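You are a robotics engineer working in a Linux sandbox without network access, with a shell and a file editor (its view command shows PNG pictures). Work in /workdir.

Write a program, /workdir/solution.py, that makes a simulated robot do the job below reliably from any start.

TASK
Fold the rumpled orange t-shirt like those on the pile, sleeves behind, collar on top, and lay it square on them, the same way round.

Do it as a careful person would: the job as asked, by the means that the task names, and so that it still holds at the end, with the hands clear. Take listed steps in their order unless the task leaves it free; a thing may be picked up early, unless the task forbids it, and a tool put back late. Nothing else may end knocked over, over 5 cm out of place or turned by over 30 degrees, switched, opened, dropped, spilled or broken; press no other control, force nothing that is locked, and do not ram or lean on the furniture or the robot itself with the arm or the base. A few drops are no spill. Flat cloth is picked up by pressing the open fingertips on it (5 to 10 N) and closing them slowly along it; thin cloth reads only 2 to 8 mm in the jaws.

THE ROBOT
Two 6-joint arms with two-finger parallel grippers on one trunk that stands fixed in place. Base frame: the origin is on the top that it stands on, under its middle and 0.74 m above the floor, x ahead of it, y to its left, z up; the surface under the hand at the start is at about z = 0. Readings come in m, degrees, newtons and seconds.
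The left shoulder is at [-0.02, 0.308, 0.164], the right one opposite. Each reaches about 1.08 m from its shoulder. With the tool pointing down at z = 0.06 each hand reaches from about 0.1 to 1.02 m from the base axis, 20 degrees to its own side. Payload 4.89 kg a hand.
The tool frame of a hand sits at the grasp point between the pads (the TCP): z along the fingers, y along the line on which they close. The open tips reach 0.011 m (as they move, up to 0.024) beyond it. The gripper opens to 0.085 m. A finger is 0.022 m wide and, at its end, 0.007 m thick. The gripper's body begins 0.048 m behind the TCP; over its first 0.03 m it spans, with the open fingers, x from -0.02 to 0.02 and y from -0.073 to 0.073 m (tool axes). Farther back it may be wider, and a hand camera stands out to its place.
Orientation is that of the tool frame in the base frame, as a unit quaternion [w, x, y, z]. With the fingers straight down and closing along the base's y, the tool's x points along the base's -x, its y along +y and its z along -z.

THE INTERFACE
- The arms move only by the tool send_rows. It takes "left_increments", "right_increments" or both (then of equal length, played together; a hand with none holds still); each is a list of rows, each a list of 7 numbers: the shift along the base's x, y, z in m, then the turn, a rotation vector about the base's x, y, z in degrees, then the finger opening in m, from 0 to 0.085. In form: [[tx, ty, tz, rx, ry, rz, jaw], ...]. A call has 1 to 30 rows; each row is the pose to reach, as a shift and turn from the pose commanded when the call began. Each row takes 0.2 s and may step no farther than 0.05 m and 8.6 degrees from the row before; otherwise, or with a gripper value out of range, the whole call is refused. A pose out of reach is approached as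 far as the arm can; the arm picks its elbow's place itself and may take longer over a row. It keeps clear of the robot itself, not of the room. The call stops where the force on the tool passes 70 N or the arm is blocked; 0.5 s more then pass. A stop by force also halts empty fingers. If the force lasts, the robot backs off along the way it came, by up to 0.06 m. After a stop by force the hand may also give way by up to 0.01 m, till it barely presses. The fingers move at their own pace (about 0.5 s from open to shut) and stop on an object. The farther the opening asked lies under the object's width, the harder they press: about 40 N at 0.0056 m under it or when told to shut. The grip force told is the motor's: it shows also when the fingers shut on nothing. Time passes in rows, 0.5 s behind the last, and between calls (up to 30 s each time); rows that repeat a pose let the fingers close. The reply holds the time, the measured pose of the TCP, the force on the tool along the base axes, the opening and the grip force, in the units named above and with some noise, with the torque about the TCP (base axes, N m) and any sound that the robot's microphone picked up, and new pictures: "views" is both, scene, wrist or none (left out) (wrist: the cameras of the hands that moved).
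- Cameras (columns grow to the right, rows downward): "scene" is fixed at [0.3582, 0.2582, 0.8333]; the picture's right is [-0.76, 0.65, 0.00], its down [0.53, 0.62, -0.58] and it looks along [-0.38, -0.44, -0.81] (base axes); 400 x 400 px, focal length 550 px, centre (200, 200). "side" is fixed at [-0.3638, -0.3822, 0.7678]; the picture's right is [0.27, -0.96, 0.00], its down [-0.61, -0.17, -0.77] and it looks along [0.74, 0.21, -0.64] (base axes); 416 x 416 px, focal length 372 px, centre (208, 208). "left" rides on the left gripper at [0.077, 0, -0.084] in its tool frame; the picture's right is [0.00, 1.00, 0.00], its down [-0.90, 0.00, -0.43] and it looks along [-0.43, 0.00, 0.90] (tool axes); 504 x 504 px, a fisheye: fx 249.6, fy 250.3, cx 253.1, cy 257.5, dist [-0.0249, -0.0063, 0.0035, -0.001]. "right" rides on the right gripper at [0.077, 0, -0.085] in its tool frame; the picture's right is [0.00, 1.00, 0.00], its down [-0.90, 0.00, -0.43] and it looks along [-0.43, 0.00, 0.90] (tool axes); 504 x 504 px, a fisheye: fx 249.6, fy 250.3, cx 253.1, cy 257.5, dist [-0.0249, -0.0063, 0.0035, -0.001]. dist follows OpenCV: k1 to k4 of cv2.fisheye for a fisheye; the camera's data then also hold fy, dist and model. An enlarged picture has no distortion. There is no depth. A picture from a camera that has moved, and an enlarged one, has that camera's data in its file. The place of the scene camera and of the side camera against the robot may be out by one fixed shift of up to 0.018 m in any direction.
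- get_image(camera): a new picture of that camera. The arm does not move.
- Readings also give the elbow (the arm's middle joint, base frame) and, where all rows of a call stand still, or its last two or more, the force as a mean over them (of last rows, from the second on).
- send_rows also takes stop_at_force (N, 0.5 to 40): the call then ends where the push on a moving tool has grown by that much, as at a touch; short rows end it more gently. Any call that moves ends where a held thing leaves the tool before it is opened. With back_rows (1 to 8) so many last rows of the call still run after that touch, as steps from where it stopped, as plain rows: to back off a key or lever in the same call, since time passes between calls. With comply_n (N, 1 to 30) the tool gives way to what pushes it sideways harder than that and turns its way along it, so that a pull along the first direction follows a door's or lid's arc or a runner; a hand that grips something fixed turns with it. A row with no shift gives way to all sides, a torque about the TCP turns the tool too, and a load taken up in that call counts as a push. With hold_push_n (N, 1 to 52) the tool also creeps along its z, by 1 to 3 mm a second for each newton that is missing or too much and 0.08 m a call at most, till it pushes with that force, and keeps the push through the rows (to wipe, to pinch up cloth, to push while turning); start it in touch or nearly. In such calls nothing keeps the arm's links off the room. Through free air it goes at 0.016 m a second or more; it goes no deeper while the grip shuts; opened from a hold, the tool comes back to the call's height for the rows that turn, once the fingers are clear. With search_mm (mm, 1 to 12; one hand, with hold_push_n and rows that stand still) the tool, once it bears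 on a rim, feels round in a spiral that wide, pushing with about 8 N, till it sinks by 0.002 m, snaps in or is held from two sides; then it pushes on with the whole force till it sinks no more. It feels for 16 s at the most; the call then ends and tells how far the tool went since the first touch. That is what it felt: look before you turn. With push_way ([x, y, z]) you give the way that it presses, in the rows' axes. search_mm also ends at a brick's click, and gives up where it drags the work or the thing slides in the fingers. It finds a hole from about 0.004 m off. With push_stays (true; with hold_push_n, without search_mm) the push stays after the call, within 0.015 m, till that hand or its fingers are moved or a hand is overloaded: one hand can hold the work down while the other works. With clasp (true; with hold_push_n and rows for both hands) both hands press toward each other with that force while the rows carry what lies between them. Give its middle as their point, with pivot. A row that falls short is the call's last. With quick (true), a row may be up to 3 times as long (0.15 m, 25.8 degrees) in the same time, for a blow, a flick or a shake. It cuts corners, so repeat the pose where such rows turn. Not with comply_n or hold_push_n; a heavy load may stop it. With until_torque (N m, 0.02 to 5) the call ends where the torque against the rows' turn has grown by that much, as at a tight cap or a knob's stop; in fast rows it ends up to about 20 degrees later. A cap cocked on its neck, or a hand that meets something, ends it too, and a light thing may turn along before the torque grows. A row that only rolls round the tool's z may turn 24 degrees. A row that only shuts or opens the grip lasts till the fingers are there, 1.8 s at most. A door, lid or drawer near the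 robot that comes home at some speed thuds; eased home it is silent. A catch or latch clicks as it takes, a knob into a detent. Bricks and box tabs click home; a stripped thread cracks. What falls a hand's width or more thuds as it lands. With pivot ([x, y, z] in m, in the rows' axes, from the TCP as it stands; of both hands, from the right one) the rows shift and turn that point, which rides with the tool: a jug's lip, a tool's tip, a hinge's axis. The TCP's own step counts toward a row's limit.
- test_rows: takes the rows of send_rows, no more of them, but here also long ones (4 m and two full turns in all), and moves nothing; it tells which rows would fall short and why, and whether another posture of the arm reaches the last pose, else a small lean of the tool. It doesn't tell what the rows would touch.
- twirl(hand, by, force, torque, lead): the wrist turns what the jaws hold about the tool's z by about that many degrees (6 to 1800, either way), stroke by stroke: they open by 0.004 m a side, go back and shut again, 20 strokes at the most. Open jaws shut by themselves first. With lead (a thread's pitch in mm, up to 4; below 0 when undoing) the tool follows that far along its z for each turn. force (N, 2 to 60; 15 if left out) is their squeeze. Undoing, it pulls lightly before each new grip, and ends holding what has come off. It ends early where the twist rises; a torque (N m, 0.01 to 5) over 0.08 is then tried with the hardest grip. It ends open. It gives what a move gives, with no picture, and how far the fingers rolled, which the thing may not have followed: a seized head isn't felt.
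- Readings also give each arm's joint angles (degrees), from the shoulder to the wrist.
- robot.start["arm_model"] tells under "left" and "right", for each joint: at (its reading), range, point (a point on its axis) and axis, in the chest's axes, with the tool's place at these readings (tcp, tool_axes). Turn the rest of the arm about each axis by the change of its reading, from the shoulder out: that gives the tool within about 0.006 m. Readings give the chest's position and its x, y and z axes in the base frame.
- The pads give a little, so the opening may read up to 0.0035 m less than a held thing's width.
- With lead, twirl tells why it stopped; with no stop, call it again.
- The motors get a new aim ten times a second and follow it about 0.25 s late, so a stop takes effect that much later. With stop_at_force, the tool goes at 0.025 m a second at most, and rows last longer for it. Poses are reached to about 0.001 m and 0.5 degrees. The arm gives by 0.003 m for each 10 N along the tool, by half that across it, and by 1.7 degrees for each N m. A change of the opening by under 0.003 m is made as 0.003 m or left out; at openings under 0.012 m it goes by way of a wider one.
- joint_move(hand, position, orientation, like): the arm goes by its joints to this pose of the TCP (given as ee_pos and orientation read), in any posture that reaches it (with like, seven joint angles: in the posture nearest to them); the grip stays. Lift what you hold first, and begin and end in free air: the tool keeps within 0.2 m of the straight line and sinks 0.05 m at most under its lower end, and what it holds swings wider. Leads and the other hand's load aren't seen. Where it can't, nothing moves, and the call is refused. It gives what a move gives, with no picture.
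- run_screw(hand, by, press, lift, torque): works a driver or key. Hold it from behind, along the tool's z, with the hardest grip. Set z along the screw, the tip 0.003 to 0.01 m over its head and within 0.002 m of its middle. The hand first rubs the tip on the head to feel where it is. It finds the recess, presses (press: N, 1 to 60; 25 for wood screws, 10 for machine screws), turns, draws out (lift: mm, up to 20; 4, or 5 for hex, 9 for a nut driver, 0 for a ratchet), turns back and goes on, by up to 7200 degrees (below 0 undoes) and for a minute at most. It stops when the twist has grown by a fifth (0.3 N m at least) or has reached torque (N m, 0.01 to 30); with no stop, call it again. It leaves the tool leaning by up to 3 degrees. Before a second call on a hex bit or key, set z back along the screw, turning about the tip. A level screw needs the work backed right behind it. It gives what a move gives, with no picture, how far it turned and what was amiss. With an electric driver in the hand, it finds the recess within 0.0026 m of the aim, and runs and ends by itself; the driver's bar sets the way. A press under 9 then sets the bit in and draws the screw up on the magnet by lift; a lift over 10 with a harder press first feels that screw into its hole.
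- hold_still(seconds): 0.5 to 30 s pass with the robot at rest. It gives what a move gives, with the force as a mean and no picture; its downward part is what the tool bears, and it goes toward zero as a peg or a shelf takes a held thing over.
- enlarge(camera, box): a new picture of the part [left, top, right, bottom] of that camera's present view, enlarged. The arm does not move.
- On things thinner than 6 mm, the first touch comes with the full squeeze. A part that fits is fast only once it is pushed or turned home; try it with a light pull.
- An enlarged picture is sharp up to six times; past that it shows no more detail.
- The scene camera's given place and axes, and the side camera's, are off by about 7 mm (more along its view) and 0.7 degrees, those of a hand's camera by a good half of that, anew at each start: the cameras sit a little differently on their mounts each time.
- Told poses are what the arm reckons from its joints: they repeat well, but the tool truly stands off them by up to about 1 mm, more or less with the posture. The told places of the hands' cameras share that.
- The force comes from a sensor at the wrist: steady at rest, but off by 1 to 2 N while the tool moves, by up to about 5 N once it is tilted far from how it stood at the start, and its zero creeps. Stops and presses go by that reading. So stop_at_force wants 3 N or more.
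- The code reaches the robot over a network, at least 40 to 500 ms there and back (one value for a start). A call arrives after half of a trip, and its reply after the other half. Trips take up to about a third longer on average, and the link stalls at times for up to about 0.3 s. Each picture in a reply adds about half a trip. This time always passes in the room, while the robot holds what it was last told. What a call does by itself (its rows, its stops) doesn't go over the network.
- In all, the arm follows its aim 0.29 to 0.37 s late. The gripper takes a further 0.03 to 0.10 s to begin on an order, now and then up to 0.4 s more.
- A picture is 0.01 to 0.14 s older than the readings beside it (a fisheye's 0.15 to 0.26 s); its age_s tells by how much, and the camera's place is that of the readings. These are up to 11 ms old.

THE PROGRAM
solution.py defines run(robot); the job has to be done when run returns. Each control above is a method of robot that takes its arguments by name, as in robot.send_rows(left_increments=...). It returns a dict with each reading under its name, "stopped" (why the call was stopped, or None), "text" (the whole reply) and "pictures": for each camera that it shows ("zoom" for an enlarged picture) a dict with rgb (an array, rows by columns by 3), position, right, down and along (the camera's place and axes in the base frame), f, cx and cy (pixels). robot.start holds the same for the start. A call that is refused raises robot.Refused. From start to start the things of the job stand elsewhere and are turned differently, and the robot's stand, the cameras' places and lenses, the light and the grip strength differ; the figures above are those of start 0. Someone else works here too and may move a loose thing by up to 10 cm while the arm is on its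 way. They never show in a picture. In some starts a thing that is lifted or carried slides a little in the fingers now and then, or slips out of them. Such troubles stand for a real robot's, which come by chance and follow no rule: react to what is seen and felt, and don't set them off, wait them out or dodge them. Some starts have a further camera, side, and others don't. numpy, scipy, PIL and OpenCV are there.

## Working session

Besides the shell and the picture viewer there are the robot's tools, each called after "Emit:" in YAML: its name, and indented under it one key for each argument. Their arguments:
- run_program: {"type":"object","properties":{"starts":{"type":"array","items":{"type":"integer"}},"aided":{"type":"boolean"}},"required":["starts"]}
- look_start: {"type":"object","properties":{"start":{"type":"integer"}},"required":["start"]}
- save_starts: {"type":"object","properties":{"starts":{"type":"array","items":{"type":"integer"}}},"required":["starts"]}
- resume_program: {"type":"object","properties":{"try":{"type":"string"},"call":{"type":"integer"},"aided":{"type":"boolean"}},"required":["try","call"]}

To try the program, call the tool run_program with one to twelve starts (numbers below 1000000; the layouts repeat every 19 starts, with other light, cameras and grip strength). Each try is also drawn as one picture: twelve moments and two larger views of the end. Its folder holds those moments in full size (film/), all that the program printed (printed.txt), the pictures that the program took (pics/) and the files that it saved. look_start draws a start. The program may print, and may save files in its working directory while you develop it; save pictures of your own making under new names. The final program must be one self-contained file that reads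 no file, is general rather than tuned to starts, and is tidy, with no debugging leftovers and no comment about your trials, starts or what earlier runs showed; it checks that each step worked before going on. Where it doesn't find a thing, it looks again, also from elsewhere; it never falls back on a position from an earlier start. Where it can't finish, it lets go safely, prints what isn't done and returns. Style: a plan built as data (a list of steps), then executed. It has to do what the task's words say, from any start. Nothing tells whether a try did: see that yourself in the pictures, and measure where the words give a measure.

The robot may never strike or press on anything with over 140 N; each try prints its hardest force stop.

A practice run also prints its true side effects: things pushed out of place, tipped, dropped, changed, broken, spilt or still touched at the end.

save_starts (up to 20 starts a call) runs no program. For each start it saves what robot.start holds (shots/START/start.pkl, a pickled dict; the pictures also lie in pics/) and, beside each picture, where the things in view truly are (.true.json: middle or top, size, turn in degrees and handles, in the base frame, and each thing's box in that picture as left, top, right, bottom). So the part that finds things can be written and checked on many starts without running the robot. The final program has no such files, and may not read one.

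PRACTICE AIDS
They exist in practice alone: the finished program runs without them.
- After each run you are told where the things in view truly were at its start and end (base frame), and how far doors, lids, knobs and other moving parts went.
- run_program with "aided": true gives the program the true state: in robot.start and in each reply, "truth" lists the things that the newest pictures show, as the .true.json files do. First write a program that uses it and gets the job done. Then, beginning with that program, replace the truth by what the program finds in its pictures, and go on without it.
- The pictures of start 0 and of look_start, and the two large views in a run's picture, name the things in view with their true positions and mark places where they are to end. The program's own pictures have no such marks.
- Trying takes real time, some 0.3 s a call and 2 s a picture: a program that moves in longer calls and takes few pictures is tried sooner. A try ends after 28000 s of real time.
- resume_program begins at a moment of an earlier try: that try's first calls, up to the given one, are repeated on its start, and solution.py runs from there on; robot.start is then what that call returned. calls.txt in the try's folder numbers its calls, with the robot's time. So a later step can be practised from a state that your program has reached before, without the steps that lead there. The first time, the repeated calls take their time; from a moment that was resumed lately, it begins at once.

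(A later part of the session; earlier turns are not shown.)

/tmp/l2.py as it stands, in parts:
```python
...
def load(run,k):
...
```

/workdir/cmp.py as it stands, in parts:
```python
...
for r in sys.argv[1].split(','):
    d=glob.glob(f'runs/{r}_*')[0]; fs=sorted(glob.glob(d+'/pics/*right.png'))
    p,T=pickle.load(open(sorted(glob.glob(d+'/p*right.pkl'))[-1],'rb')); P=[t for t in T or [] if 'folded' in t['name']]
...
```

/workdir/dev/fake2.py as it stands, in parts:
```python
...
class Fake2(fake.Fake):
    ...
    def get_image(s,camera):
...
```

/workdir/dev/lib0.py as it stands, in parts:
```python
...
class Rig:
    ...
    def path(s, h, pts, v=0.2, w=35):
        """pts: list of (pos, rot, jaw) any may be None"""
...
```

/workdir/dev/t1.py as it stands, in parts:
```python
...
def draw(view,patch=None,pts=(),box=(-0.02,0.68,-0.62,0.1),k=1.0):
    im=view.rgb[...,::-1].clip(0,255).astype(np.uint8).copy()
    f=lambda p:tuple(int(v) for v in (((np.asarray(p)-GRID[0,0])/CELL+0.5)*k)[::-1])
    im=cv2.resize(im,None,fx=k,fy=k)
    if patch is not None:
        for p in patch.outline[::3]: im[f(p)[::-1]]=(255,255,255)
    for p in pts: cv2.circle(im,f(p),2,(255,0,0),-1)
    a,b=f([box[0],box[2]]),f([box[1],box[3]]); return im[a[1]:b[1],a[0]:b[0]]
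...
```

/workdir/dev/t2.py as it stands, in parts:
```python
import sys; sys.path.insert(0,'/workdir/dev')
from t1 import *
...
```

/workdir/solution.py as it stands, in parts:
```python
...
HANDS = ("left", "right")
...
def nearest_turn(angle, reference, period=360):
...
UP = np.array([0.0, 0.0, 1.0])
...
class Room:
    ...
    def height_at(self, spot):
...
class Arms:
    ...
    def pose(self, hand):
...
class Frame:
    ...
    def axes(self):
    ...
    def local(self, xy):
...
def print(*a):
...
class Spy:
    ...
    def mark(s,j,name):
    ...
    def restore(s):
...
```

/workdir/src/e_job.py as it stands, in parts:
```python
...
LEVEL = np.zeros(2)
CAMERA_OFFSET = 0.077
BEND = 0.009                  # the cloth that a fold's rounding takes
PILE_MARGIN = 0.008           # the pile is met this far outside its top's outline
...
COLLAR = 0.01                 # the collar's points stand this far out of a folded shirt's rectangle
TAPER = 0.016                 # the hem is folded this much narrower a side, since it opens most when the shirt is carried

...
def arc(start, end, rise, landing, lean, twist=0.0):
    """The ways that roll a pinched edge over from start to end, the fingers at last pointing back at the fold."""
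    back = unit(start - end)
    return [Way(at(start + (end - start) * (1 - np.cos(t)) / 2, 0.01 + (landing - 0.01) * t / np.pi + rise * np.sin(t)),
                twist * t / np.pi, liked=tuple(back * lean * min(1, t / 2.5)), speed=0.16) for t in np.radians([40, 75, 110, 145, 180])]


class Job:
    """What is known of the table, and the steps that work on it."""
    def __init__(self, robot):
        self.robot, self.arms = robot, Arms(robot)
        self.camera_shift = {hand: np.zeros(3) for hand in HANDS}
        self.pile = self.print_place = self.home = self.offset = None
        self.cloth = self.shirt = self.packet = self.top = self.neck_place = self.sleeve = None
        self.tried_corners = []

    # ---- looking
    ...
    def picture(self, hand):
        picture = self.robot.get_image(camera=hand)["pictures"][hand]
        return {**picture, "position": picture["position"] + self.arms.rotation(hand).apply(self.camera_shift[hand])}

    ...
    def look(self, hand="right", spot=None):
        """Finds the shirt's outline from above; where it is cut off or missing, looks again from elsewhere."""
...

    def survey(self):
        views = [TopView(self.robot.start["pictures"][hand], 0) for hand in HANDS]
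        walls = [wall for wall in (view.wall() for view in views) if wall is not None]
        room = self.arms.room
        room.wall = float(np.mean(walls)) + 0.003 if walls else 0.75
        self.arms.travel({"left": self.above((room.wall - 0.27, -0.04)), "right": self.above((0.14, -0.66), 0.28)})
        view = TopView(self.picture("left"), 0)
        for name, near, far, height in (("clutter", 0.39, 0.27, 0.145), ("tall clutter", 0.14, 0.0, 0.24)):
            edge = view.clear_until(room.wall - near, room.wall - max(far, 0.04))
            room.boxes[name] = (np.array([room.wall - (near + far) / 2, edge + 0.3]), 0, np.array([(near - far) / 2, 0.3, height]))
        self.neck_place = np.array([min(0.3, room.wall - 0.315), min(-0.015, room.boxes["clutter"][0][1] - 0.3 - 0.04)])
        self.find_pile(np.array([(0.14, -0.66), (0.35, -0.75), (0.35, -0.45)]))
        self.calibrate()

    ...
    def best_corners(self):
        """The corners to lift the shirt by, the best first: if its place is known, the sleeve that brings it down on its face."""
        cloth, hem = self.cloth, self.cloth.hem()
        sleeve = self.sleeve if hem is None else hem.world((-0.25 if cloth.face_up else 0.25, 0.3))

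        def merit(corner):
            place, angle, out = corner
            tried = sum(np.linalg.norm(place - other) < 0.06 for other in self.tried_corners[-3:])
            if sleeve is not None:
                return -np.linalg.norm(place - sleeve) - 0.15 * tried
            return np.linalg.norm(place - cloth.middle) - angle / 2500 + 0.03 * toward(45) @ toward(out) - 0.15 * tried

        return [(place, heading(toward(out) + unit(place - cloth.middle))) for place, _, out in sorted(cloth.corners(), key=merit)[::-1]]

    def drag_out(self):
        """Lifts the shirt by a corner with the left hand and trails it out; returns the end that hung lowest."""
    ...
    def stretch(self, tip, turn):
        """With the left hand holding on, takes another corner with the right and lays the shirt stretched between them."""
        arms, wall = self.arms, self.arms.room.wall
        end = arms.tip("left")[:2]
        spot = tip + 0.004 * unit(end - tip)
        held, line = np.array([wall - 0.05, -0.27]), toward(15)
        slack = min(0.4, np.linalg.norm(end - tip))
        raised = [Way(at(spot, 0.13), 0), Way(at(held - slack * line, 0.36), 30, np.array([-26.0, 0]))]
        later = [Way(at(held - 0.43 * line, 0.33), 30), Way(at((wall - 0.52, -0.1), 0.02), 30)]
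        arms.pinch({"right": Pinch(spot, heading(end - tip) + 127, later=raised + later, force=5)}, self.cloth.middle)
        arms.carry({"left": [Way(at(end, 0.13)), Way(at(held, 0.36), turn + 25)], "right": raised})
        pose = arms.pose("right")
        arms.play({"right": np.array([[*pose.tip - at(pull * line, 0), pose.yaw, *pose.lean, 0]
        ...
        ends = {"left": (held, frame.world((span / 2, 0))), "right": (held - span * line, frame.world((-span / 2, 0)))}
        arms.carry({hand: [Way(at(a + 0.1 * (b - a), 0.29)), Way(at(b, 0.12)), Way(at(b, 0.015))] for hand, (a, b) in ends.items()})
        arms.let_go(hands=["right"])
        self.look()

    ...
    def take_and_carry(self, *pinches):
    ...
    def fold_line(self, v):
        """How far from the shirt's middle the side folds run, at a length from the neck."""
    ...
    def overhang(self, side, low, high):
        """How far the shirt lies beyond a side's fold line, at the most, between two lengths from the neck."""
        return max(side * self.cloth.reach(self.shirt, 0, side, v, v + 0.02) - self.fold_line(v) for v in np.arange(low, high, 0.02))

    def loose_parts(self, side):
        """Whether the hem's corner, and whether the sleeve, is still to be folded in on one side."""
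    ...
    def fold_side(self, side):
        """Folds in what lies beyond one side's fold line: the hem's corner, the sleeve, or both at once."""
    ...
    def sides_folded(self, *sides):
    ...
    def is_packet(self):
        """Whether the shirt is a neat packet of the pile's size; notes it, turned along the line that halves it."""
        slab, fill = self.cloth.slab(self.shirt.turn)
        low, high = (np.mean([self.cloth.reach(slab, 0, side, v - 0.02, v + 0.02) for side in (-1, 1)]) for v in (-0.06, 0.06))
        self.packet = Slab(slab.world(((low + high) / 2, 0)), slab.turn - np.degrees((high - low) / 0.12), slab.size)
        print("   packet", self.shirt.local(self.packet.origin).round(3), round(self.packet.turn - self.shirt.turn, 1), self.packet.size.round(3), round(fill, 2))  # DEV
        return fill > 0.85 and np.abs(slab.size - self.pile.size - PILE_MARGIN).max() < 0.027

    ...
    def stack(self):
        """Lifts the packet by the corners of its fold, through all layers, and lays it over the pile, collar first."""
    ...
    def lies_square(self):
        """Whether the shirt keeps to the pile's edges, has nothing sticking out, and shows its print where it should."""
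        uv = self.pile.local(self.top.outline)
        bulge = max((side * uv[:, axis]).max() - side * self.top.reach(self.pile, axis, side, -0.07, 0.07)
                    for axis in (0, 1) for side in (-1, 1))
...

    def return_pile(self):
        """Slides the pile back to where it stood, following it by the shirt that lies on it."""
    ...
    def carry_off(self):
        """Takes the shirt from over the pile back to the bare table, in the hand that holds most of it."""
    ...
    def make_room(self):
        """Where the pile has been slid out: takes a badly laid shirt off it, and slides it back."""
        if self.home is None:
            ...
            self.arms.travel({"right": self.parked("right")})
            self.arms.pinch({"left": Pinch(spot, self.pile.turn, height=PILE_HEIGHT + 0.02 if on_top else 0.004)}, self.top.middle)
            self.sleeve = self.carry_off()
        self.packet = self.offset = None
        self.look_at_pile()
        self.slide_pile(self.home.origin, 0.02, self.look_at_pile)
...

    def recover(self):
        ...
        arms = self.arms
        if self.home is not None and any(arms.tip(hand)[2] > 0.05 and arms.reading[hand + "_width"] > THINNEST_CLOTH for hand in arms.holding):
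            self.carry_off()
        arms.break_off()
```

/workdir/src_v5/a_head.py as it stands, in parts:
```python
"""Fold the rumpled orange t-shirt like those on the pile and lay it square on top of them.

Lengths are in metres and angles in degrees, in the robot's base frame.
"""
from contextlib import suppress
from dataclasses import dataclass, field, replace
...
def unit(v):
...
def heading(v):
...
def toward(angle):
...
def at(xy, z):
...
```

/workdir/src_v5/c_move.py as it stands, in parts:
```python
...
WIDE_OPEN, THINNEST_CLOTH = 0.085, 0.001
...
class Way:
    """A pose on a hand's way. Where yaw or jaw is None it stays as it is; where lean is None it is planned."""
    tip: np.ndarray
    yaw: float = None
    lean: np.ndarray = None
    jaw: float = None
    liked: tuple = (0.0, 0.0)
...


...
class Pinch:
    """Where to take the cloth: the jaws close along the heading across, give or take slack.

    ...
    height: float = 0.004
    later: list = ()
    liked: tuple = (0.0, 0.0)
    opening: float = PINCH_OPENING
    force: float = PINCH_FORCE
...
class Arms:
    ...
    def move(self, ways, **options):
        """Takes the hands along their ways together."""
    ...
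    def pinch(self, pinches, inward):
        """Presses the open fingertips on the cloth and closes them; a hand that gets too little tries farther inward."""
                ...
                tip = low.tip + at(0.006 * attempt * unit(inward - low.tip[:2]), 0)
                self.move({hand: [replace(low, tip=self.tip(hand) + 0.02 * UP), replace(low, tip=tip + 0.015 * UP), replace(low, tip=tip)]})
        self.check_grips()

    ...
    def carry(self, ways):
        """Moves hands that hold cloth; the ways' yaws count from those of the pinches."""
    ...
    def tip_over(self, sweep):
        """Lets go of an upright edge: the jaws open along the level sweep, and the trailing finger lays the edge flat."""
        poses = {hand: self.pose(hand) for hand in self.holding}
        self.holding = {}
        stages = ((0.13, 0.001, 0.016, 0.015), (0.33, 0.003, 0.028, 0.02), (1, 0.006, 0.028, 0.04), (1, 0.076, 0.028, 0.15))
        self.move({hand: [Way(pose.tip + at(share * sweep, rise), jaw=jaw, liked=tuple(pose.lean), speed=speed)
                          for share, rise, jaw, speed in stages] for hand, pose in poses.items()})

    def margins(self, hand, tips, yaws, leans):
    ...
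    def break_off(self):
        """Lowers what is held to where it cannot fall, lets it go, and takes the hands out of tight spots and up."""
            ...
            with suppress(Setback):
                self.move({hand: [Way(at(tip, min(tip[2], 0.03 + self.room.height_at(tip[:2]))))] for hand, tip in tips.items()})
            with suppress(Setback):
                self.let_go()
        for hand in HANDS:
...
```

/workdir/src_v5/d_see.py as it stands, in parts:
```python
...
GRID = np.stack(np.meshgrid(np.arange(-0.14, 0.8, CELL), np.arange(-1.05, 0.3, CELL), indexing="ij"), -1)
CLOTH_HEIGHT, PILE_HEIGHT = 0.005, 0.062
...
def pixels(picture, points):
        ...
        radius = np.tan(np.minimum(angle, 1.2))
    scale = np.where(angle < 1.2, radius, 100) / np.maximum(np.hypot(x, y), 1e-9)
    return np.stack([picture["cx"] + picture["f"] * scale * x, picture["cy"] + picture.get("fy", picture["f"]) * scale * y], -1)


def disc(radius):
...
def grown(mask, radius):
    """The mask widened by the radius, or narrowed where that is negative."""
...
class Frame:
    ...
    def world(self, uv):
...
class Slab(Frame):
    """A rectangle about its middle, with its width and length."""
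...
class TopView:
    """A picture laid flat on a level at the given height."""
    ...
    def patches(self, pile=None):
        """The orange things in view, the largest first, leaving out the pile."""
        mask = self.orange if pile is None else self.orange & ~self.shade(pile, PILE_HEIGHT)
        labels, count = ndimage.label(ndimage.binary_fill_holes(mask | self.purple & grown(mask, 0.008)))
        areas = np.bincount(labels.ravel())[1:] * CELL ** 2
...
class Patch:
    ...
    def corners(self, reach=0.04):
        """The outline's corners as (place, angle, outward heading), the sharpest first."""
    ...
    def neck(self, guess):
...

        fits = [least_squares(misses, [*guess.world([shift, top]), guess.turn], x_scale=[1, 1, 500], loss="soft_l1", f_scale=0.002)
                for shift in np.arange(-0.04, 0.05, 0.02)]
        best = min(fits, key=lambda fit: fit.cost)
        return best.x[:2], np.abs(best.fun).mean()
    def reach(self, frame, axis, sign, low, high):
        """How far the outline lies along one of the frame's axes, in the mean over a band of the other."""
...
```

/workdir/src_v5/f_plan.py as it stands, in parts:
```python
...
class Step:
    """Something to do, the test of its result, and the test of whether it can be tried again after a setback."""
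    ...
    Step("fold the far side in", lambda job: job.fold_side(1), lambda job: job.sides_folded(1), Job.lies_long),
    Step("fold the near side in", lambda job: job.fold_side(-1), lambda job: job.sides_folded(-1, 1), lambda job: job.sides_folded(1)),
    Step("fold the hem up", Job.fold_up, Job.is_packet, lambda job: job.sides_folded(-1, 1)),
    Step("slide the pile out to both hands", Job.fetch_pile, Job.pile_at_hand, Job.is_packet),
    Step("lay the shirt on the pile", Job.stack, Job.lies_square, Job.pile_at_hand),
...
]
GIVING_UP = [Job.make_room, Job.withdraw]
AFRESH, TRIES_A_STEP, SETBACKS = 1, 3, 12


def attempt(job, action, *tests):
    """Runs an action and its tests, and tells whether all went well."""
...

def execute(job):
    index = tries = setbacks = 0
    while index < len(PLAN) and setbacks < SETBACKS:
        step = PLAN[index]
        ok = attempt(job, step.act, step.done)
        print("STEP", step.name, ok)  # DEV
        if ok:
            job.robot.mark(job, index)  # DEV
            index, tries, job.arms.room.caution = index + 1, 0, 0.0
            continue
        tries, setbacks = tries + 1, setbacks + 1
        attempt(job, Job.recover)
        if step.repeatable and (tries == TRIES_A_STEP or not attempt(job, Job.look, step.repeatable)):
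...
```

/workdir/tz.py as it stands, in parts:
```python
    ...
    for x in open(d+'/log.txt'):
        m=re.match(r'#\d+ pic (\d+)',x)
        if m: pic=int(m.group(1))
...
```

View /workdir/v/a.png

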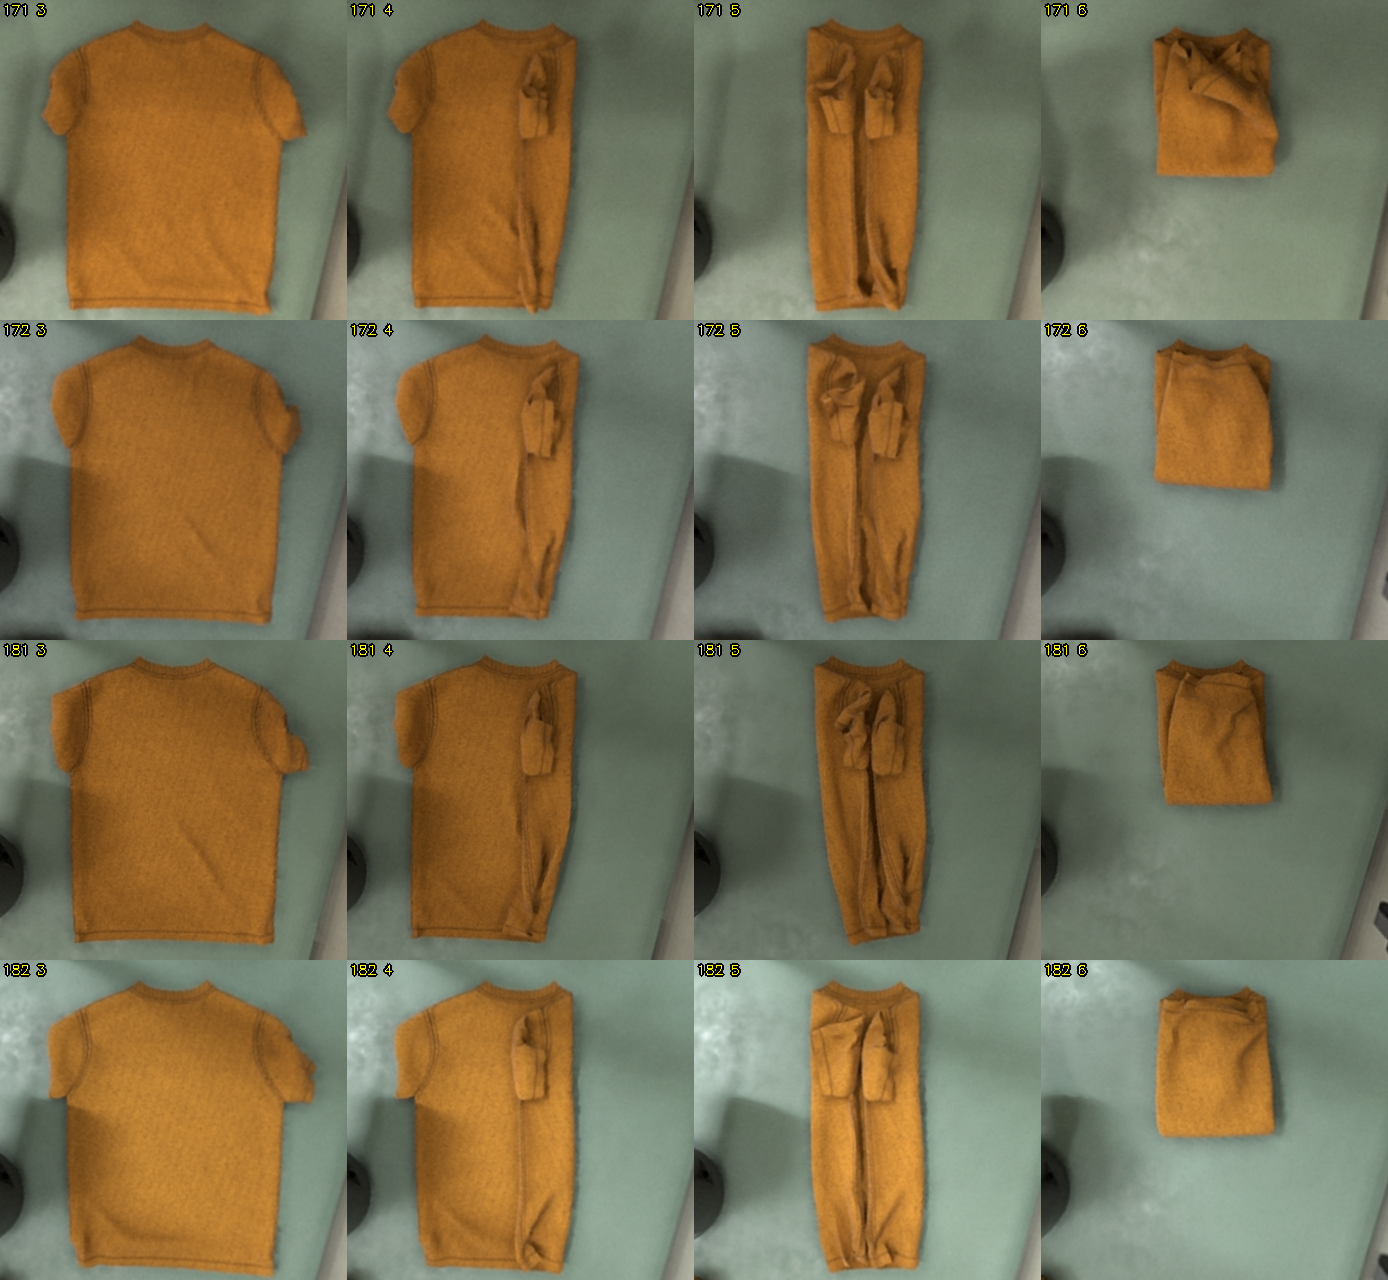

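```bash
cd /workdir; sed -i 's/^TAPER = 0.016 /TAPER = 0.013 /' src/e_job.py; cat > dev/e23.py <<'E'

def report(j,tag):
    T=j.robot.r.get_image(camera='right').get('truth') or []; j.robot.k+=1
    t=[t for t in T if t['name']=='orange t-shirt']
    P={h:j.arms.pose(h) for h in HANDS}
    L=lambda p:np.r_[j.pile.local(np.array(p)[:2]),p[2]].round(3).tolist()
    print('REPORT',tag,'tips',[L(q.tip) for q in P.values()],'leans',[(j.pile.axes@q.lean).round().tolist() for q in P.values()],'yaws',[round(nearest_turn(q.yaw-j.pile.turn,0)) for q in P.values()])
    if t: print('REPORT    neck',L(t[0]['neck']),'corners',[L(c) for c in t[0]['own_corners']])

def trial(robot,fake=False):
    j=robot.restore()
    j.look(spot=j.packet.origin); j.is_packet()
    play=j.arms.play; send=robot.r.send_rows
    class Tap:
        def __getattr__(s,n): return getattr(robot,n)
        def send_rows(s,**kw):
            rep=robot.send_rows(**kw)
            if max(len(v) for k,v in kw.items() if 'incr' in k)>5 and 'left_increments' in kw and (j.arms.holding or s.on):
                s.on=bool(j.arms.holding); j.arms.reading=rep; report(j,robot.k)
            return rep
    tap=Tap(); tap.on=False; j.arms.robot=tap
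    try: j.stack()
    except Setback as e: print('SETBACK',e)
    j.lies_square()
E
./mk.sh e23 runs/036_start182/state_7.pkl; python3 -c "import ast;ast.parse(open('solution.py').read())"
```

```text
(no output)
```

Emit:
resume_program:
  try: "036_start182"
  call: 77
  aided: true

```text
start 182: the program ran to its end; ended at 215 s after 13 calls; force stops 0; side effects: shirt pile was pushed out of place; picture: runs/037_start182/film.png
truly, at the start (base frame, m): orange t-shirt middle [0.182, -0.215, 0.026], its own corners (two of the hem, then the upper outer ends) [[0.188, -0.197, 0.001], [0.131, -0.233, 0.001], [0.096, -0.256, 0.005], [0.253, -0.147, 0.001]], the middle of its top edge [0.067, -0.219, 0.001], 24% lying open; yellow plug middle [0.164, 0.022, 0.008], turned -90.0 degrees; yellow plug middle [0.164, 0.13, 0.008], turned -90.0 degrees; wiring chart middle [0.497, 0.38, 0.133], turned -90.0 degrees; white plug middle [0.167, 0.174, 0.008], turned -90.0 degrees; yellow lead middle [0.13, 0.076, 0.003]
truly, at the end (base frame, m): orange t-shirt middle [0.346, -0.476, 0.077], its own corners (two of the hem, then the upper outer ends) [[0.411, -0.421, 0.068], [0.451, -0.497, 0.069], [0.421, -0.52, 0.084], [0.356, -0.431, 0.091]], the middle of its top edge [0.441, -0.411, 0.064], 27% lying open; folded orange t-shirt middle [0.359, -0.472, 0.052], turned -66.0 degrees; folded orange t-shirt middle [0.368, -0.474, 0.031], turned -66.0 degrees; folded orange t-shirt middle [0.365, -0.47, 0.01], turned -67.0 degrees; yellow plug middle [0.164, 0.13, 0.008], turned -90.0 degrees; white plug middle [0.167, 0.174, 0.008], turned -90.0 degrees; yellow plug middle [0.164, 0.022, 0.008], turned -90.0 degrees; yellow lead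 middle [0.13, 0.076, 0.003]; wiring chart middle [0.497, 0.38, 0.133], turned -90.0 degrees; white plug middle [0.167, 0.282, 0.008], turned -90.0 degrees; white lead middle [0.13, 0.229, 0.003]
```

```bash
cd /workdir; grep "REPORT\|   top\|   packet\|SETB\|Error" runs/037_start182/log.txt; ls runs/037_start182/pics; python3 - <<'E'
import cv2,glob,numpy as np
fs=sorted(glob.glob('runs/037_start182/pics/*right.png'))[-4:]
cv2.imwrite('v/a.png',np.hstack([cv2.resize(cv2.imread(f)[40:440,50:450],(400,400)) for f in fs]))
E
```

```text
   packet [-0.    -0.126] 1.4 [0.176 0.216] 0.95
REPORT 6 tips [[-0.071, 0.095, 0.221], [0.07, 0.095, 0.223]] leans [[15.0, -7.0], [0.0, 1.0]] yaws [-96, 90]
REPORT    neck [-0.012, 0.129, 0.024] corners [[-0.025, 0.107, 0.064], [0.065, 0.114, 0.066], [0.072, 0.1, 0.085], [-0.037, 0.093, 0.116]]
REPORT 8 tips [[-0.072, -0.074, 0.08], [0.071, -0.076, 0.082]] leans [[-6.0, -32.0], [-3.0, -7.0]] yaws [-96, 90]
REPORT    neck [-0.013, 0.109, 0.064] corners [[-0.022, 0.071, 0.069], [0.062, 0.076, 0.069], [0.071, 0.04, 0.084], [-0.037, 0.021, 0.091]]
REPORT 10 tips [[-0.072, -0.105, 0.155], [0.07, -0.105, 0.158]] leans [[-3.0, -43.0], [0.0, -18.0]] yaws [-96, 90]
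REPORT    neck [-0.021, 0.105, 0.064] corners [[-0.024, 0.073, 0.068], [0.061, 0.077, 0.069], [0.07, 0.04, 0.084], [-0.038, 0.019, 0.091]]
   top [-0.098 -0.122] [0.093 0.118] bulge 0.014 pile [0.088 0.104] print [-0.004  0.008]
101_right.json
101_right.png
103_right.json
103_right.png
110_right.json
110_right.png
112_right.json
112_right.png
114_right.json
114_right.png
117_right.json
117_right.png
```

View /workdir/v/a.png

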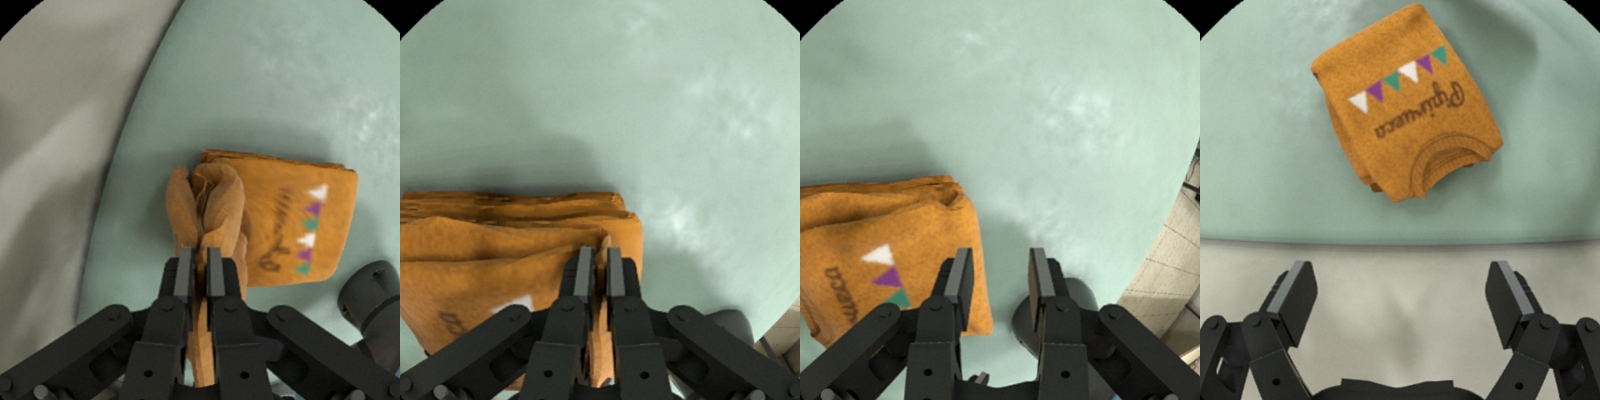

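```bash
cd /workdir; sed -i 's/^TAPER = 0.013 /TAPER = 0.015 /' src/e_job.py; python3 - <<'E'
p='src/c_move.py'; s=open(p).read()
a='''        self.move({hand: [Way(pose.tip + at(share * sweep, rise), jaw=jaw, liked=tuple(pose.lean), speed=speed)
                          for share, rise, jaw, speed in stages] for hand, pose in poses.items()})
'''
b='''        dips = {hand: np.sin(np.radians(max(0, pose.lean @ unit(sweep)))) / 2 for hand, pose in poses.items()}
        self.move({hand: [Way(pose.tip + at(share * sweep, rise + dips[hand] * jaw), jaw=jaw, liked=tuple(pose.lean), speed=speed)
                          for share, rise, jaw, speed in stages] for hand, pose in poses.items()})
'''
assert a in s; open(p,'w').write(s.replace(a,b))
E
./mk.sh e23 runs/036_start182/state_7.pkl
```

```text
(no output)
```

Emit:
resume_program:
  try: "036_start182"
  call: 77
  aided: true

```text
start 182: the program ran to its end; ended at 215 s after 13 calls; force stops 0; side effects: shirt pile was pushed out of place; picture: runs/038_start182/film.png
truly, at the start (base frame, m): orange t-shirt middle [0.182, -0.215, 0.026], its own corners (two of the hem, then the upper outer ends) [[0.188, -0.197, 0.001], [0.131, -0.233, 0.001], [0.096, -0.256, 0.005], [0.253, -0.147, 0.001]], the middle of its top edge [0.067, -0.219, 0.001], 24% lying open; yellow plug middle [0.164, 0.022, 0.008], turned -90.0 degrees; yellow plug middle [0.164, 0.13, 0.008], turned -90.0 degrees; wiring chart middle [0.497, 0.38, 0.133], turned -90.0 degrees; white plug middle [0.167, 0.174, 0.008], turned -90.0 degrees; yellow lead middle [0.13, 0.076, 0.003]
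truly, at the end (base frame, m): orange t-shirt middle [0.347, -0.477, 0.076], its own corners (two of the hem, then the upper outer ends) [[0.397, -0.424, 0.077], [0.453, -0.501, 0.07], [0.437, -0.516, 0.081], [0.355, -0.426, 0.087]], the middle of its top edge [0.446, -0.418, 0.064], 27% lying open; folded orange t-shirt middle [0.359, -0.472, 0.052], turned -67.0 degrees; folded orange t-shirt middle [0.368, -0.474, 0.031], turned -66.0 degrees; folded orange t-shirt middle [0.365, -0.47, 0.01], turned -67.0 degrees; yellow plug middle [0.164, 0.13, 0.008], turned -90.0 degrees; white plug middle [0.167, 0.174, 0.008], turned -90.0 degrees; yellow plug middle [0.164, 0.022, 0.008], turned -90.0 degrees; yellow lead middle [0.13, 0.076, 0.003]; wiring chart middle [0.497, 0.38, 0.133], turned -90.0 degrees; white plug middle [0.167, 0.282, 0.008], turned -90.0 degrees; white lead middle [0.13, 0.229, 0.003]
```

```bash
cd /workdir; grep "REPORT\|   top\|   packet\|SETB\|Error" runs/038_start182/log.txt; python3 ba.py 037,038
```

```text
   packet [-0.    -0.127] 1.4 [0.176 0.217] 0.95
REPORT 6 tips [[-0.072, 0.095, 0.221], [0.071, 0.095, 0.224]] leans [[15.0, -7.0], [1.0, 1.0]] yaws [-96, 90]
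REPORT    neck [-0.01, 0.128, 0.025] corners [[-0.028, 0.104, 0.064], [0.061, 0.109, 0.068], [0.073, 0.103, 0.084], [-0.042, 0.094, 0.104]]
REPORT 8 tips [[-0.071, -0.074, 0.08], [0.071, -0.075, 0.082]] leans [[-6.0, -32.0], [-3.0, -7.0]] yaws [-96, 90]
REPORT    neck [-0.012, 0.107, 0.064] corners [[-0.027, 0.06, 0.077], [0.065, 0.078, 0.07], [0.072, 0.058, 0.081], [-0.043, 0.02, 0.086]]
REPORT 10 tips [[-0.072, -0.105, 0.163], [0.071, -0.106, 0.16]] leans [[-2.0, -43.0], [1.0, -18.0]] yaws [-96, 90]
REPORT    neck [-0.012, 0.106, 0.064] corners [[-0.027, 0.059, 0.077], [0.066, 0.078, 0.07], [0.073, 0.057, 0.081], [-0.043, 0.02, 0.087]]
   top [-0.093 -0.122] [0.093 0.117] bulge 0.010 pile [0.088 0.104] print [-0.003  0.008]
```

View /workdir/v/a.png

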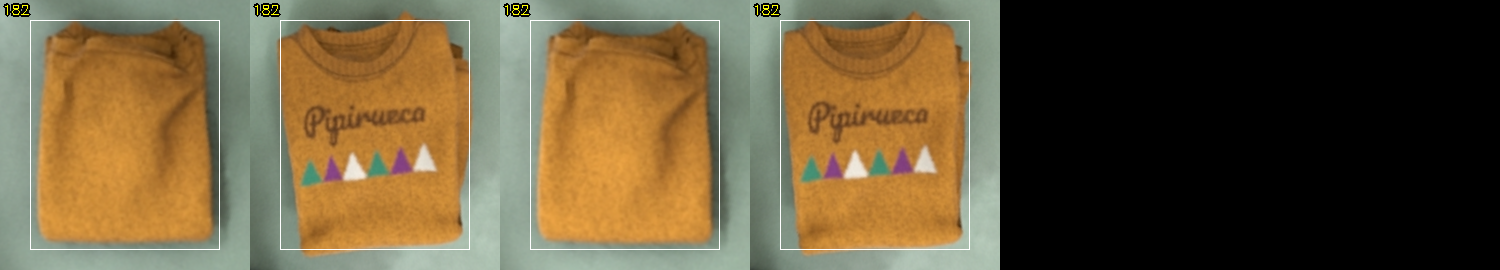

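```bash
cd /workdir; cat > tilt.py <<'E'
"""tilt.py RUN,RUN: the laid shirt in the pile's frame"""
import sys,re; sys.path.insert(0,'/workdir/dev')
from t2 import *
rows=[]
for d in [d for r in sys.argv[1].split(',') for d in sorted(glob.glob(f'runs/{r}_*'))]:
    L=open(d+'/log.txt').read().split('\n'); pic=None; b=None
    for x in L:
        m=re.match(r'#\d+ pic (\d+)',x)
        if m: pic=int(m.group(1))
        if x.startswith('   top'): b=pic
    if b is None: continue
    f=d+'/state_7.pkl'
    st=pickle.load(open(f if os.path.exists(f) else 'runs/036_start182/state_7.pkl','rb'))[1]; pile=Slab(**st['pile'][1])
    p,T=pickle.load(open(f'{d}/p{b:03d}_right.pkl','rb')); p=dict(p)
    R=np.array([p['right'],p['down'],p['along']]); sh_=st['camera_shift']['right']; p['position']=np.array(p['position'])+sh_*[-1,1,-1]
    q=min(TopView(p,0.077).patches(),key=lambda q:np.linalg.norm(q.middle-pile.origin))
    pr=pile.local(q.printed); mid=pr.mean(0); a,b_=pr[pr[:,0]<mid[0]].mean(0),pr[pr[:,0]>mid[0]].mean(0)
    fold=[q.reach(pile,1,-1,u-0.012,u+0.012) for u in (-0.055,0.055)]
    rows.append((heading(b_-a),np.degrees((fold[1]-fold[0])/0.11),1000*mid[0],1000*np.mean(fold),pile.turn))
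    print(d[5:],'print turn %.1f fold turn %.1f print u %.0f fold v %.0f pile turn %.0f'%rows[-1])
print(np.mean(rows,0),np.std(rows,0))
E
python3 tilt.py 035,036; python3 tilt.py 037,038
```

```text
035_start152 print turn 4.9 fold turn 3.9 print u -5 fold v -105 pile turn -13
035_start153 print turn 2.4 fold turn 2.5 print u 7 fold v -104 pile turn 15
035_start154 print turn 0.3 fold turn -1.9 print u -4 fold v -101 pile turn 18
035_start155 print turn 2.1 fold turn 35.6 print u 11 fold v -69 pile turn -10
035_start157 print turn 2.2 fold turn 42.3 print u 7 fold v -68 pile turn -11
035_start159 print turn -0.8 fold turn 41.7 print u 16 fold v -66 pile turn 0
035_start160 print turn 0.2 fold turn 0.8 print u 9 fold v -104 pile turn 14
035_start163 print turn 1.1 fold turn 1.6 print u 3 fold v -106 pile turn 23
035_start165 print turn 3.6 fold turn 0.2 print u 3 fold v -102 pile turn -6
035_start166 print turn -3.8 fold turn -0.2 print u 9 fold v -98 pile turn 8
035_start167 print turn 4.3 fold turn 1.8 print u -4 fold v -102 pile turn 25
035_start168 print turn 0.2 fold turn 1.0 print u 5 fold v -99 pile turn 21
036_start171 print turn -1.1 fold turn 2.2 print u 13 fold v -108 pile turn -14
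036_start172 print turn 1.5 fold turn 2.4 print u 6 fold v -109 pile turn 15
036_start173 print turn 3.7 fold turn 2.0 print u -6 fold v -108 pile turn 19
036_start174 print turn 3.6 fold turn 0.6 print u -2 fold v -112 pile turn -10
036_start175 print turn -2.0 fold turn 2.4 print u 5 fold v -111 pile turn 3
036_start176 print turn 4.6 fold turn 3.0 print u -0 fold v -107 pile turn -12
036_start177 print turn 1.3 fold turn 1.8 print u -8 fold v -107 pile turn 10
036_start178 print turn 5.6 fold turn 5.4 print u -2 fold v -108 pile turn 4
036_start179 print turn 0.9 fold turn 1.6 print u -3 fold v -108 pile turn 13
036_start180 print turn -0.8 fold turn 0.1 print u 2 fold v -108 pile turn 13
036_start181 print turn 0.6 fold turn 1.8 print u 0 fold v -111 pile turn 22
036_start182 print turn 6.1 fold turn -30.9 print u -10 fold v -83 pile turn 25
[   1.692    5.074    2.151 -100.23     7.167] [ 2.458 14.754  6.785 13.558 13.221]
037_start182 print turn 6.5 fold turn -31.1 print u -7 fold v -82 pile turn 25
038_start182 print turn 3.5 fold turn 3.2 print u -6 fold v -117 pile turn 25
[  5.007 -13.987  -6.677 -99.48   25.   ] [ 1.459 17.15   0.411 17.942  0.   ]
```

```bash
cd /workdir; for s in 175 179 182; do grep -o "real=[0-9]*" runs/036_start$s/log.txt | cut -d= -f2 | paste -sd+ | python3 -c "print(eval(input()))"; done; python3 -m pyflakes --version; cat src/[a-y]_*.py | grep -v "# DEV" > /tmp/fin.py; awk 'length>130{print FILENAME": "FNR": "length}' src/*.py | wc -l; python3 - <<'E'
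import re,collections,ast
s=open('/tmp/fin.py').read(); t=ast.parse(s)
names=collections.Counter(re.findall(r'[A-Za-z_]\w*',re.sub(r'""".*?"""|#.*','',s,flags=0)))
print([n for n,c in names.items() if c==1 and any((isinstance(x,(ast.FunctionDef,ast.ClassDef)) and x.name==n) or (isinstance(x,ast.Name) and isinstance(x.ctx,ast.Store) and x.id==n) or (isinstance(x,ast.Attribute) and isinstance(x.ctx,ast.Store) and x.attr==n) or (isinstance(x,ast.arg) and x.arg==n) for x in ast.walk(t))])
E
grep -n "liked" /tmp/fin.py | cut -c1-120 | head -30; grep -n "\.view\b\|\.rgb\|\.area\|\.mask" /tmp/fin.py | cut -c1-100; cat /tmp/f.py | head -60
```

```text
6435
4479
2406
14
['count', 'run']
168:    liked: tuple = (0.0, 0.0)
183:    liked: tuple = (0.0, 0.0)
243:                          np.array([n.liked if n.lean is None else np.atleast_2d(n.lean)[0] for n in others]))[0]
246:        cost = (((leans - np.array([n.liked for n in nodes])[which]) / 20) ** 2).sum(1) \
329:                            start.yaw + share * (goal.yaw - start.yaw), jaw=goal.jaw, liked=goal.liked, speed=0.24))
348:            starts[hand] = Way(at(pinch.spot, pinch.height), pinch.across - 90, np.array(pinch.liked), 0.0)
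356:                    first = replace(starts[hand], yaw=yaw, liked=pinch.liked,
387:            hover = replace(low, tip=pose.tip + HOVER * UP, lean=None, liked=tuple(pose.lean), speed=SPEED)
423:        self.move({hand: [Way(pose.tip + at(0.7 * np.array(sweep), 0.012), liked=tuple(pose.lean), speed=0.12),
424:                          Way(pose.tip + at(sweep, 0.07), liked=tuple(pose.lean / 2))] for hand, pose in poses.items
432:        self.move({hand: [Way(pose.tip + at(share * sweep, rise + dips[hand] * jaw), jaw=jaw, liked=tuple(pose.lean)
463:                self.move({hand: [Way(at(tip, OVER_PILE), liked=tuple(self.pose(hand).lean), speed=0.1)]})
725:                twist * t / np.pi, liked=tuple(back * lean * min(1, t / 2.5)), speed=0.16) for t in np.radians([40, 
561:        self.rgb = cv2.remap(picture["rgb"].astype(np.float32), places, None, cv2.INTER_LINEAR)
562:        smooth = cv2.GaussianBlur(self.rgb, (0, 0), 0.7)
593:        profile = np.ma.median(np.ma.masked_invalid(lit), axis=1).filled(0)
611:        self.view, self.mask = view, mask
613:        self.area, self.middle = len(self.points) * CELL ** 2, self.points.mean(0)
625:        angles = 360 * sample(cv2.filter2D(self.mask.astype(np.float32), -1, kernel), self.outli
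645:        return Slab(frame.world(ends.mean(0)), best, size), self.area / size.prod()
import sys,os; sys.path[:0]=['/workdir','/workdir/dev']
D='/tmp/fk'+sys.argv[1]; os.makedirs(D,exist_ok=True); os.chdir(D)
import solution as S, fake2, traceback
init=S.Job.__init__
for n in map(int,sys.argv[1:]):
    open('log.txt','w').close(); F=fake2.Fake2(n)
    def i2(s,r): init(s,r); F.job=s
    S.Job.__init__=i2
    try: S.trial(S.Spy(F),fake=True)
    except Exception: S.print(traceback.format_exc())
    print('==',n,'t=%.0f'%F.now['t']); print(open('log.txt').read().replace('F[0.0, 0.0, 0.0] ','').replace(' g0.0','').replace('   ! \n',''))
python3.13: No module named pyflakes
```

```bash
cd /workdir; python3 - <<'E'
def edit(p,*pairs):
    s=open(p).read()
    for a,b in pairs:
        assert s.count(a)==1,(p,a,s.count(a)); s=s.replace(a,b)
    open(p,'w').write(s)
edit('src/a_head.py',('''"""Fold the rumpled orange t-shirt like those on the pile and lay it square on top of them.

''','''"""Fold the rumpled orange t-shirt like those on the pile and lay it square on top of them.

The shirt is shaken out, spread face down, folded at both sides and across, and laid over the pile collar up.
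The left hand cannot reach the pile where it stands, so the pile is slid out for that and then slid back.
'''))
edit('src/c_move.py',
('''    later: list = ()
    liked: tuple = (0.0, 0.0)
''','''    later: list = ()
'''),
('pinch.across - 90, np.array(pinch.liked), 0.0)','pinch.across - 90, np.zeros(2), 0.0)'),
('''                    first = replace(starts[hand], yaw=yaw, liked=pinch.liked,
                                    lean=np.outer(np.arange(-32, 33, 8), toward(yaw)))
''','''                    first = replace(starts[hand], yaw=yaw, lean=np.outer(np.arange(-32, 33, 8), toward(yaw)))
'''),
('''    """A pose on a hand's way. Where yaw or jaw is None it stays as it is; where lean is None it is planned."""
''','''    """A pose on a hand's way.

    Where yaw or jaw is None it stays as it is; where lean is None it is planned, as near the liked one as room allows.
    """
'''),
('''            spot *= max(1, min(0.27, max(np.linalg.norm(a), np.linalg.norm(b)) + 0.05 * (share == 0.5)) / np.linalg.norm(spot)) \\
                if share == 0.5 else 1
''','''            if share == 0.5:
                spot *= max(1, min(0.27, max(np.linalg.norm(a), np.linalg.norm(b)) + 0.05) / np.linalg.norm(spot))
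'''),
('''                self.move({hand: [replace(low, tip=self.tip(hand) + 0.02 * UP), replace(low, tip=tip + 0.015 * UP), replace(low, tip=tip)]})
''','''                self.move({hand: [replace(low, tip=place) for place in (self.tip(hand) + 0.02 * UP, tip + 0.015 * UP, tip)]})
'''),
('''        self.move({hand: [Way(pose.tip + at(share * sweep, rise + dips[hand] * jaw), jaw=jaw, liked=tuple(pose.lean), speed=speed)
                          for share, rise, jaw, speed in stages] for hand, pose in poses.items()})
''','''        self.move({hand: [Way(pose.tip + at(share * sweep, rise + dips[hand] * jaw), jaw=jaw, liked=tuple(pose.lean),
                              speed=speed) for share, rise, jaw, speed in stages] for hand, pose in poses.items()})
'''),
('''        """Lets go of an upright edge: the jaws open along the level sweep, and the trailing finger lays the edge flat."""
''','''        """Lets go of an upright edge: the jaws open along the level sweep, and the trailing finger lays the edge flat.

        In a leaning hand that finger dips as the jaws open, so the hand rises by as much.
        """
'''),
('''                self.move({hand: [Way(at(tip, min(tip[2], 0.03 + self.room.height_at(tip[:2]))))] for hand, tip in tips.items()})
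''','''                self.move({hand: [Way(at(tip, min(tip[2], 0.03 + self.room.height_at(tip[:2]))))]
                           for hand, tip in tips.items()})
'''))
edit('src/d_see.py',
('''        self.rgb = cv2.remap(picture["rgb"].astype(np.float32), places, None, cv2.INTER_LINEAR)
        smooth = cv2.GaussianBlur(self.rgb, (0, 0), 0.7)
''','''        flat = cv2.remap(picture["rgb"].astype(np.float32), places, None, cv2.INTER_LINEAR)
        smooth = cv2.GaussianBlur(flat, (0, 0), 0.7)
'''),
('labels, count = ndimage.label(ndimage.binary_fill_holes(mask | self.purple & grown(mask, 0.008)))','labels = ndimage.label(ndimage.binary_fill_holes(mask | self.purple & grown(mask, 0.008)))[0]'),
('''        self.view, self.mask = view, mask
        self.points = GRID[mask]
''','''        self.mask, self.points = mask, GRID[mask]
'''),
('''    scale = np.where(angle < 1.2, radius, 100) / np.maximum(np.hypot(x, y), 1e-9)
    return np.stack([picture["cx"] + picture["f"] * scale * x, picture["cy"] + picture.get("fy", picture["f"]) * scale * y], -1)
''','''    scale = np.where(angle < 1.2, radius, 100) / np.maximum(np.hypot(x, y), 1e-9)
    fx, fy = picture["f"], picture.get("fy", picture["f"])
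    return np.stack([picture["cx"] + fx * scale * x, picture["cy"] + fy * scale * y], -1)
'''),
('''        fits = [least_squares(misses, [*guess.world([shift, top]), guess.turn], x_scale=[1, 1, 500], loss="soft_l1", f_scale=0.002)
                for shift in np.arange(-0.04, 0.05, 0.02)]
''','''        fits = [least_squares(misses, [*guess.world([shift, top]), guess.turn], x_scale=[1, 1, 500],
                              loss="soft_l1", f_scale=0.002) for shift in np.arange(-0.04, 0.05, 0.02)]
'''))
edit('src/e_job.py',
('''CAMERA_OFFSET = 0.077
''','''CAMERA_OFFSET = 0.077         # from a hand's axis to its camera
WORK_DEPTH = 0.75             # how far ahead the work may go where no wall bounds it
'''),
('if walls else 0.75','if walls else WORK_DEPTH'),
('''    return [Way(at(start + (end - start) * (1 - np.cos(t)) / 2, 0.01 + (landing - 0.01) * t / np.pi + rise * np.sin(t)),
                twist * t / np.pi, liked=tuple(back * lean * min(1, t / 2.5)), speed=0.16) for t in np.radians([40, 75, 110, 145, 180])]
''','''    return [Way(at(start + (end - start) * (1 - np.cos(t)) / 2, 0.01 + (landing - 0.01) * t / np.pi + rise * np.sin(t)),
                twist * t / np.pi, liked=tuple(back * lean * min(1, t / 2.5)), speed=0.16)
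            for t in np.radians([40, 75, 110, 145, 180])]
'''),
('''    def survey(self):
''','''    def survey(self):
        """Finds the wall, the other things on the table, and the pile."""
'''),
('''            room.boxes[name] = (np.array([room.wall - (near + far) / 2, edge + 0.3]), 0, np.array([(near - far) / 2, 0.3, height]))
''','''            middle = np.array([room.wall - (near + far) / 2, edge + 0.3])
            room.boxes[name] = (middle, 0, np.array([(near - far) / 2, 0.3, height]))
'''),
('''        return [(place, heading(toward(out) + unit(place - cloth.middle))) for place, _, out in sorted(cloth.corners(), key=merit)[::-1]]
''','''        return [(place, heading(toward(out) + unit(place - cloth.middle)))
                for place, _, out in sorted(cloth.corners(), key=merit, reverse=True)]
'''),
('''        arms.carry({hand: [Way(at(a + 0.1 * (b - a), 0.29)), Way(at(b, 0.12)), Way(at(b, 0.015))] for hand, (a, b) in ends.items()})
''','''        arms.carry({hand: [Way(at(a + 0.1 * (b - a), 0.29)), Way(at(b, 0.12)), Way(at(b, 0.015))]
                    for hand, (a, b) in ends.items()})
'''),
('''        return max(side * self.cloth.reach(self.shirt, 0, side, v, v + 0.02) - self.fold_line(v) for v in np.arange(low, high, 0.02))
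''','''        return max(side * self.cloth.reach(self.shirt, 0, side, v, v + 0.02) - self.fold_line(v)
                   for v in np.arange(low, high, 0.02))
'''),
('''        low, high = (np.mean([self.cloth.reach(slab, 0, side, v - 0.02, v + 0.02) for side in (-1, 1)]) for v in (-0.06, 0.06))
''','''        low, high = (np.mean([self.cloth.reach(slab, 0, side, v - 0.02, v + 0.02) for side in (-1, 1)])
                     for v in (-0.06, 0.06))
'''),
('self.top.reach(self.pile, axis, side, -0.07, 0.07)','self.top.reach(self.pile, axis, side, -0.06, 0.06)'),
('''        if self.home is not None and any(arms.tip(hand)[2] > 0.05 and arms.reading[hand + "_width"] > THINNEST_CLOTH for hand in arms.holding):
            self.carry_off()
        arms.break_off()
''','''        carrying = any(arms.tip(hand)[2] > 0.05 and arms.reading[hand + "_width"] > THINNEST_CLOTH for hand in arms.holding)
        if carrying and self.home is not None:
            self.carry_off()
        arms.break_off()

    def put_back(self):
        """On giving up, brings the pile back to its place, with the shirt if that lies wholly on it."""
        if self.top is not None and np.abs(self.pile.local(self.top.outline)).max() < 0.15:
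            self.return_pile()
        else:
            self.make_room()
'''),
('''            self.arms.pinch({"left": Pinch(spot, self.pile.turn, height=PILE_HEIGHT + 0.02 if on_top else 0.004)}, self.top.middle)
            self.sleeve = self.carry_off()
        self.packet = self.offset = None
''','''            pinch = Pinch(spot, self.pile.turn, height=PILE_HEIGHT + 0.02 if on_top else 0.004)
            self.arms.pinch({"left": pinch}, self.top.middle)
            self.sleeve = self.carry_off()
        self.packet = self.top = self.offset = None
'''),
('''        self.sleeve = None
        self.take_and_carry(*pinches)
''','''        self.sleeve = self.top = None
        self.take_and_carry(*pinches)
'''))
edit('src/f_plan.py',
('''    Step("fold the near side in", lambda job: job.fold_side(-1), lambda job: job.sides_folded(-1, 1), lambda job: job.sides_folded(1)),
''','''    Step("fold the near side in", lambda job: job.fold_side(-1), lambda job: job.sides_folded(-1, 1),
         lambda job: job.sides_folded(1)),
'''),
('GIVING_UP = [Job.make_room, Job.withdraw]','GIVING_UP = [Job.put_back, Job.withdraw]'),
('''AFRESH, TRIES_A_STEP, SETBACKS = 1, 3, 12
''','''AFRESH = 1                    # the step to go back to where one cannot be tried again
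TRIES_A_STEP, SETBACKS = 3, 12
'''),
('''        ok = attempt(job, step.act, step.done)
        print("STEP", step.name, ok)  # DEV
        if ok:
            job.robot.mark(job, index)  # DEV
''','''        if attempt(job, step.act, step.done):
            print("STEP", step.name, True)  # DEV
            job.robot.mark(job, index)  # DEV
'''),
('''        tries, setbacks = tries + 1, setbacks + 1
''','''        print("STEP", step.name, False)  # DEV
        print("Did not work out:", step.name)
        tries, setbacks = tries + 1, setbacks + 1
'''),
('''def execute(job):
''','''def execute(job):
    """Goes through the plan; a step that fails is tried again, or the shirt is begun afresh."""
'''))
E
cat > fin.sh <<'E'
#!/bin/bash
# the final program: src without the development lines
cd /workdir; cat src/[a-y]_*.py | grep -v "# DEV" > solution.py; python3 -c "import ast;ast.parse(open('solution.py').read())"; wc -l solution.py
E
chmod +x fin.sh; grep -v "# DEV" -h src/*.py | awk 'length>128' ; sed -i 's/view\.rgb/np.zeros(GRID.shape[:2]+(3,))/' dev/t1.py; ./mk.sh e19; bash /tmp/all.sh 2>&1 | tail -30
```

```text
        margins.append((gap(lines[:, outer:, None], MAST) - RADII[outer:, None] - MAST_RADII).min((1, 2)) - 0.015 - self.caution)
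        """The corners to lift the shirt by, the best first: if its place is known, the sleeve that brings it down on its face."""
== 0 t=232
== 1 t=229
== 2 t=229
== 3 t=233
== 4 t=232
== 5 t=234
== 6 t=230
== 7 t=237
== 8 t=230
== 9 t=234
== 10 t=233
== 11 t=240
== 12 t=235
== 13 t=229
== 14 t=231
== 15 t=228
== 16 t=227
== 17 t=230
== 18 t=232
```

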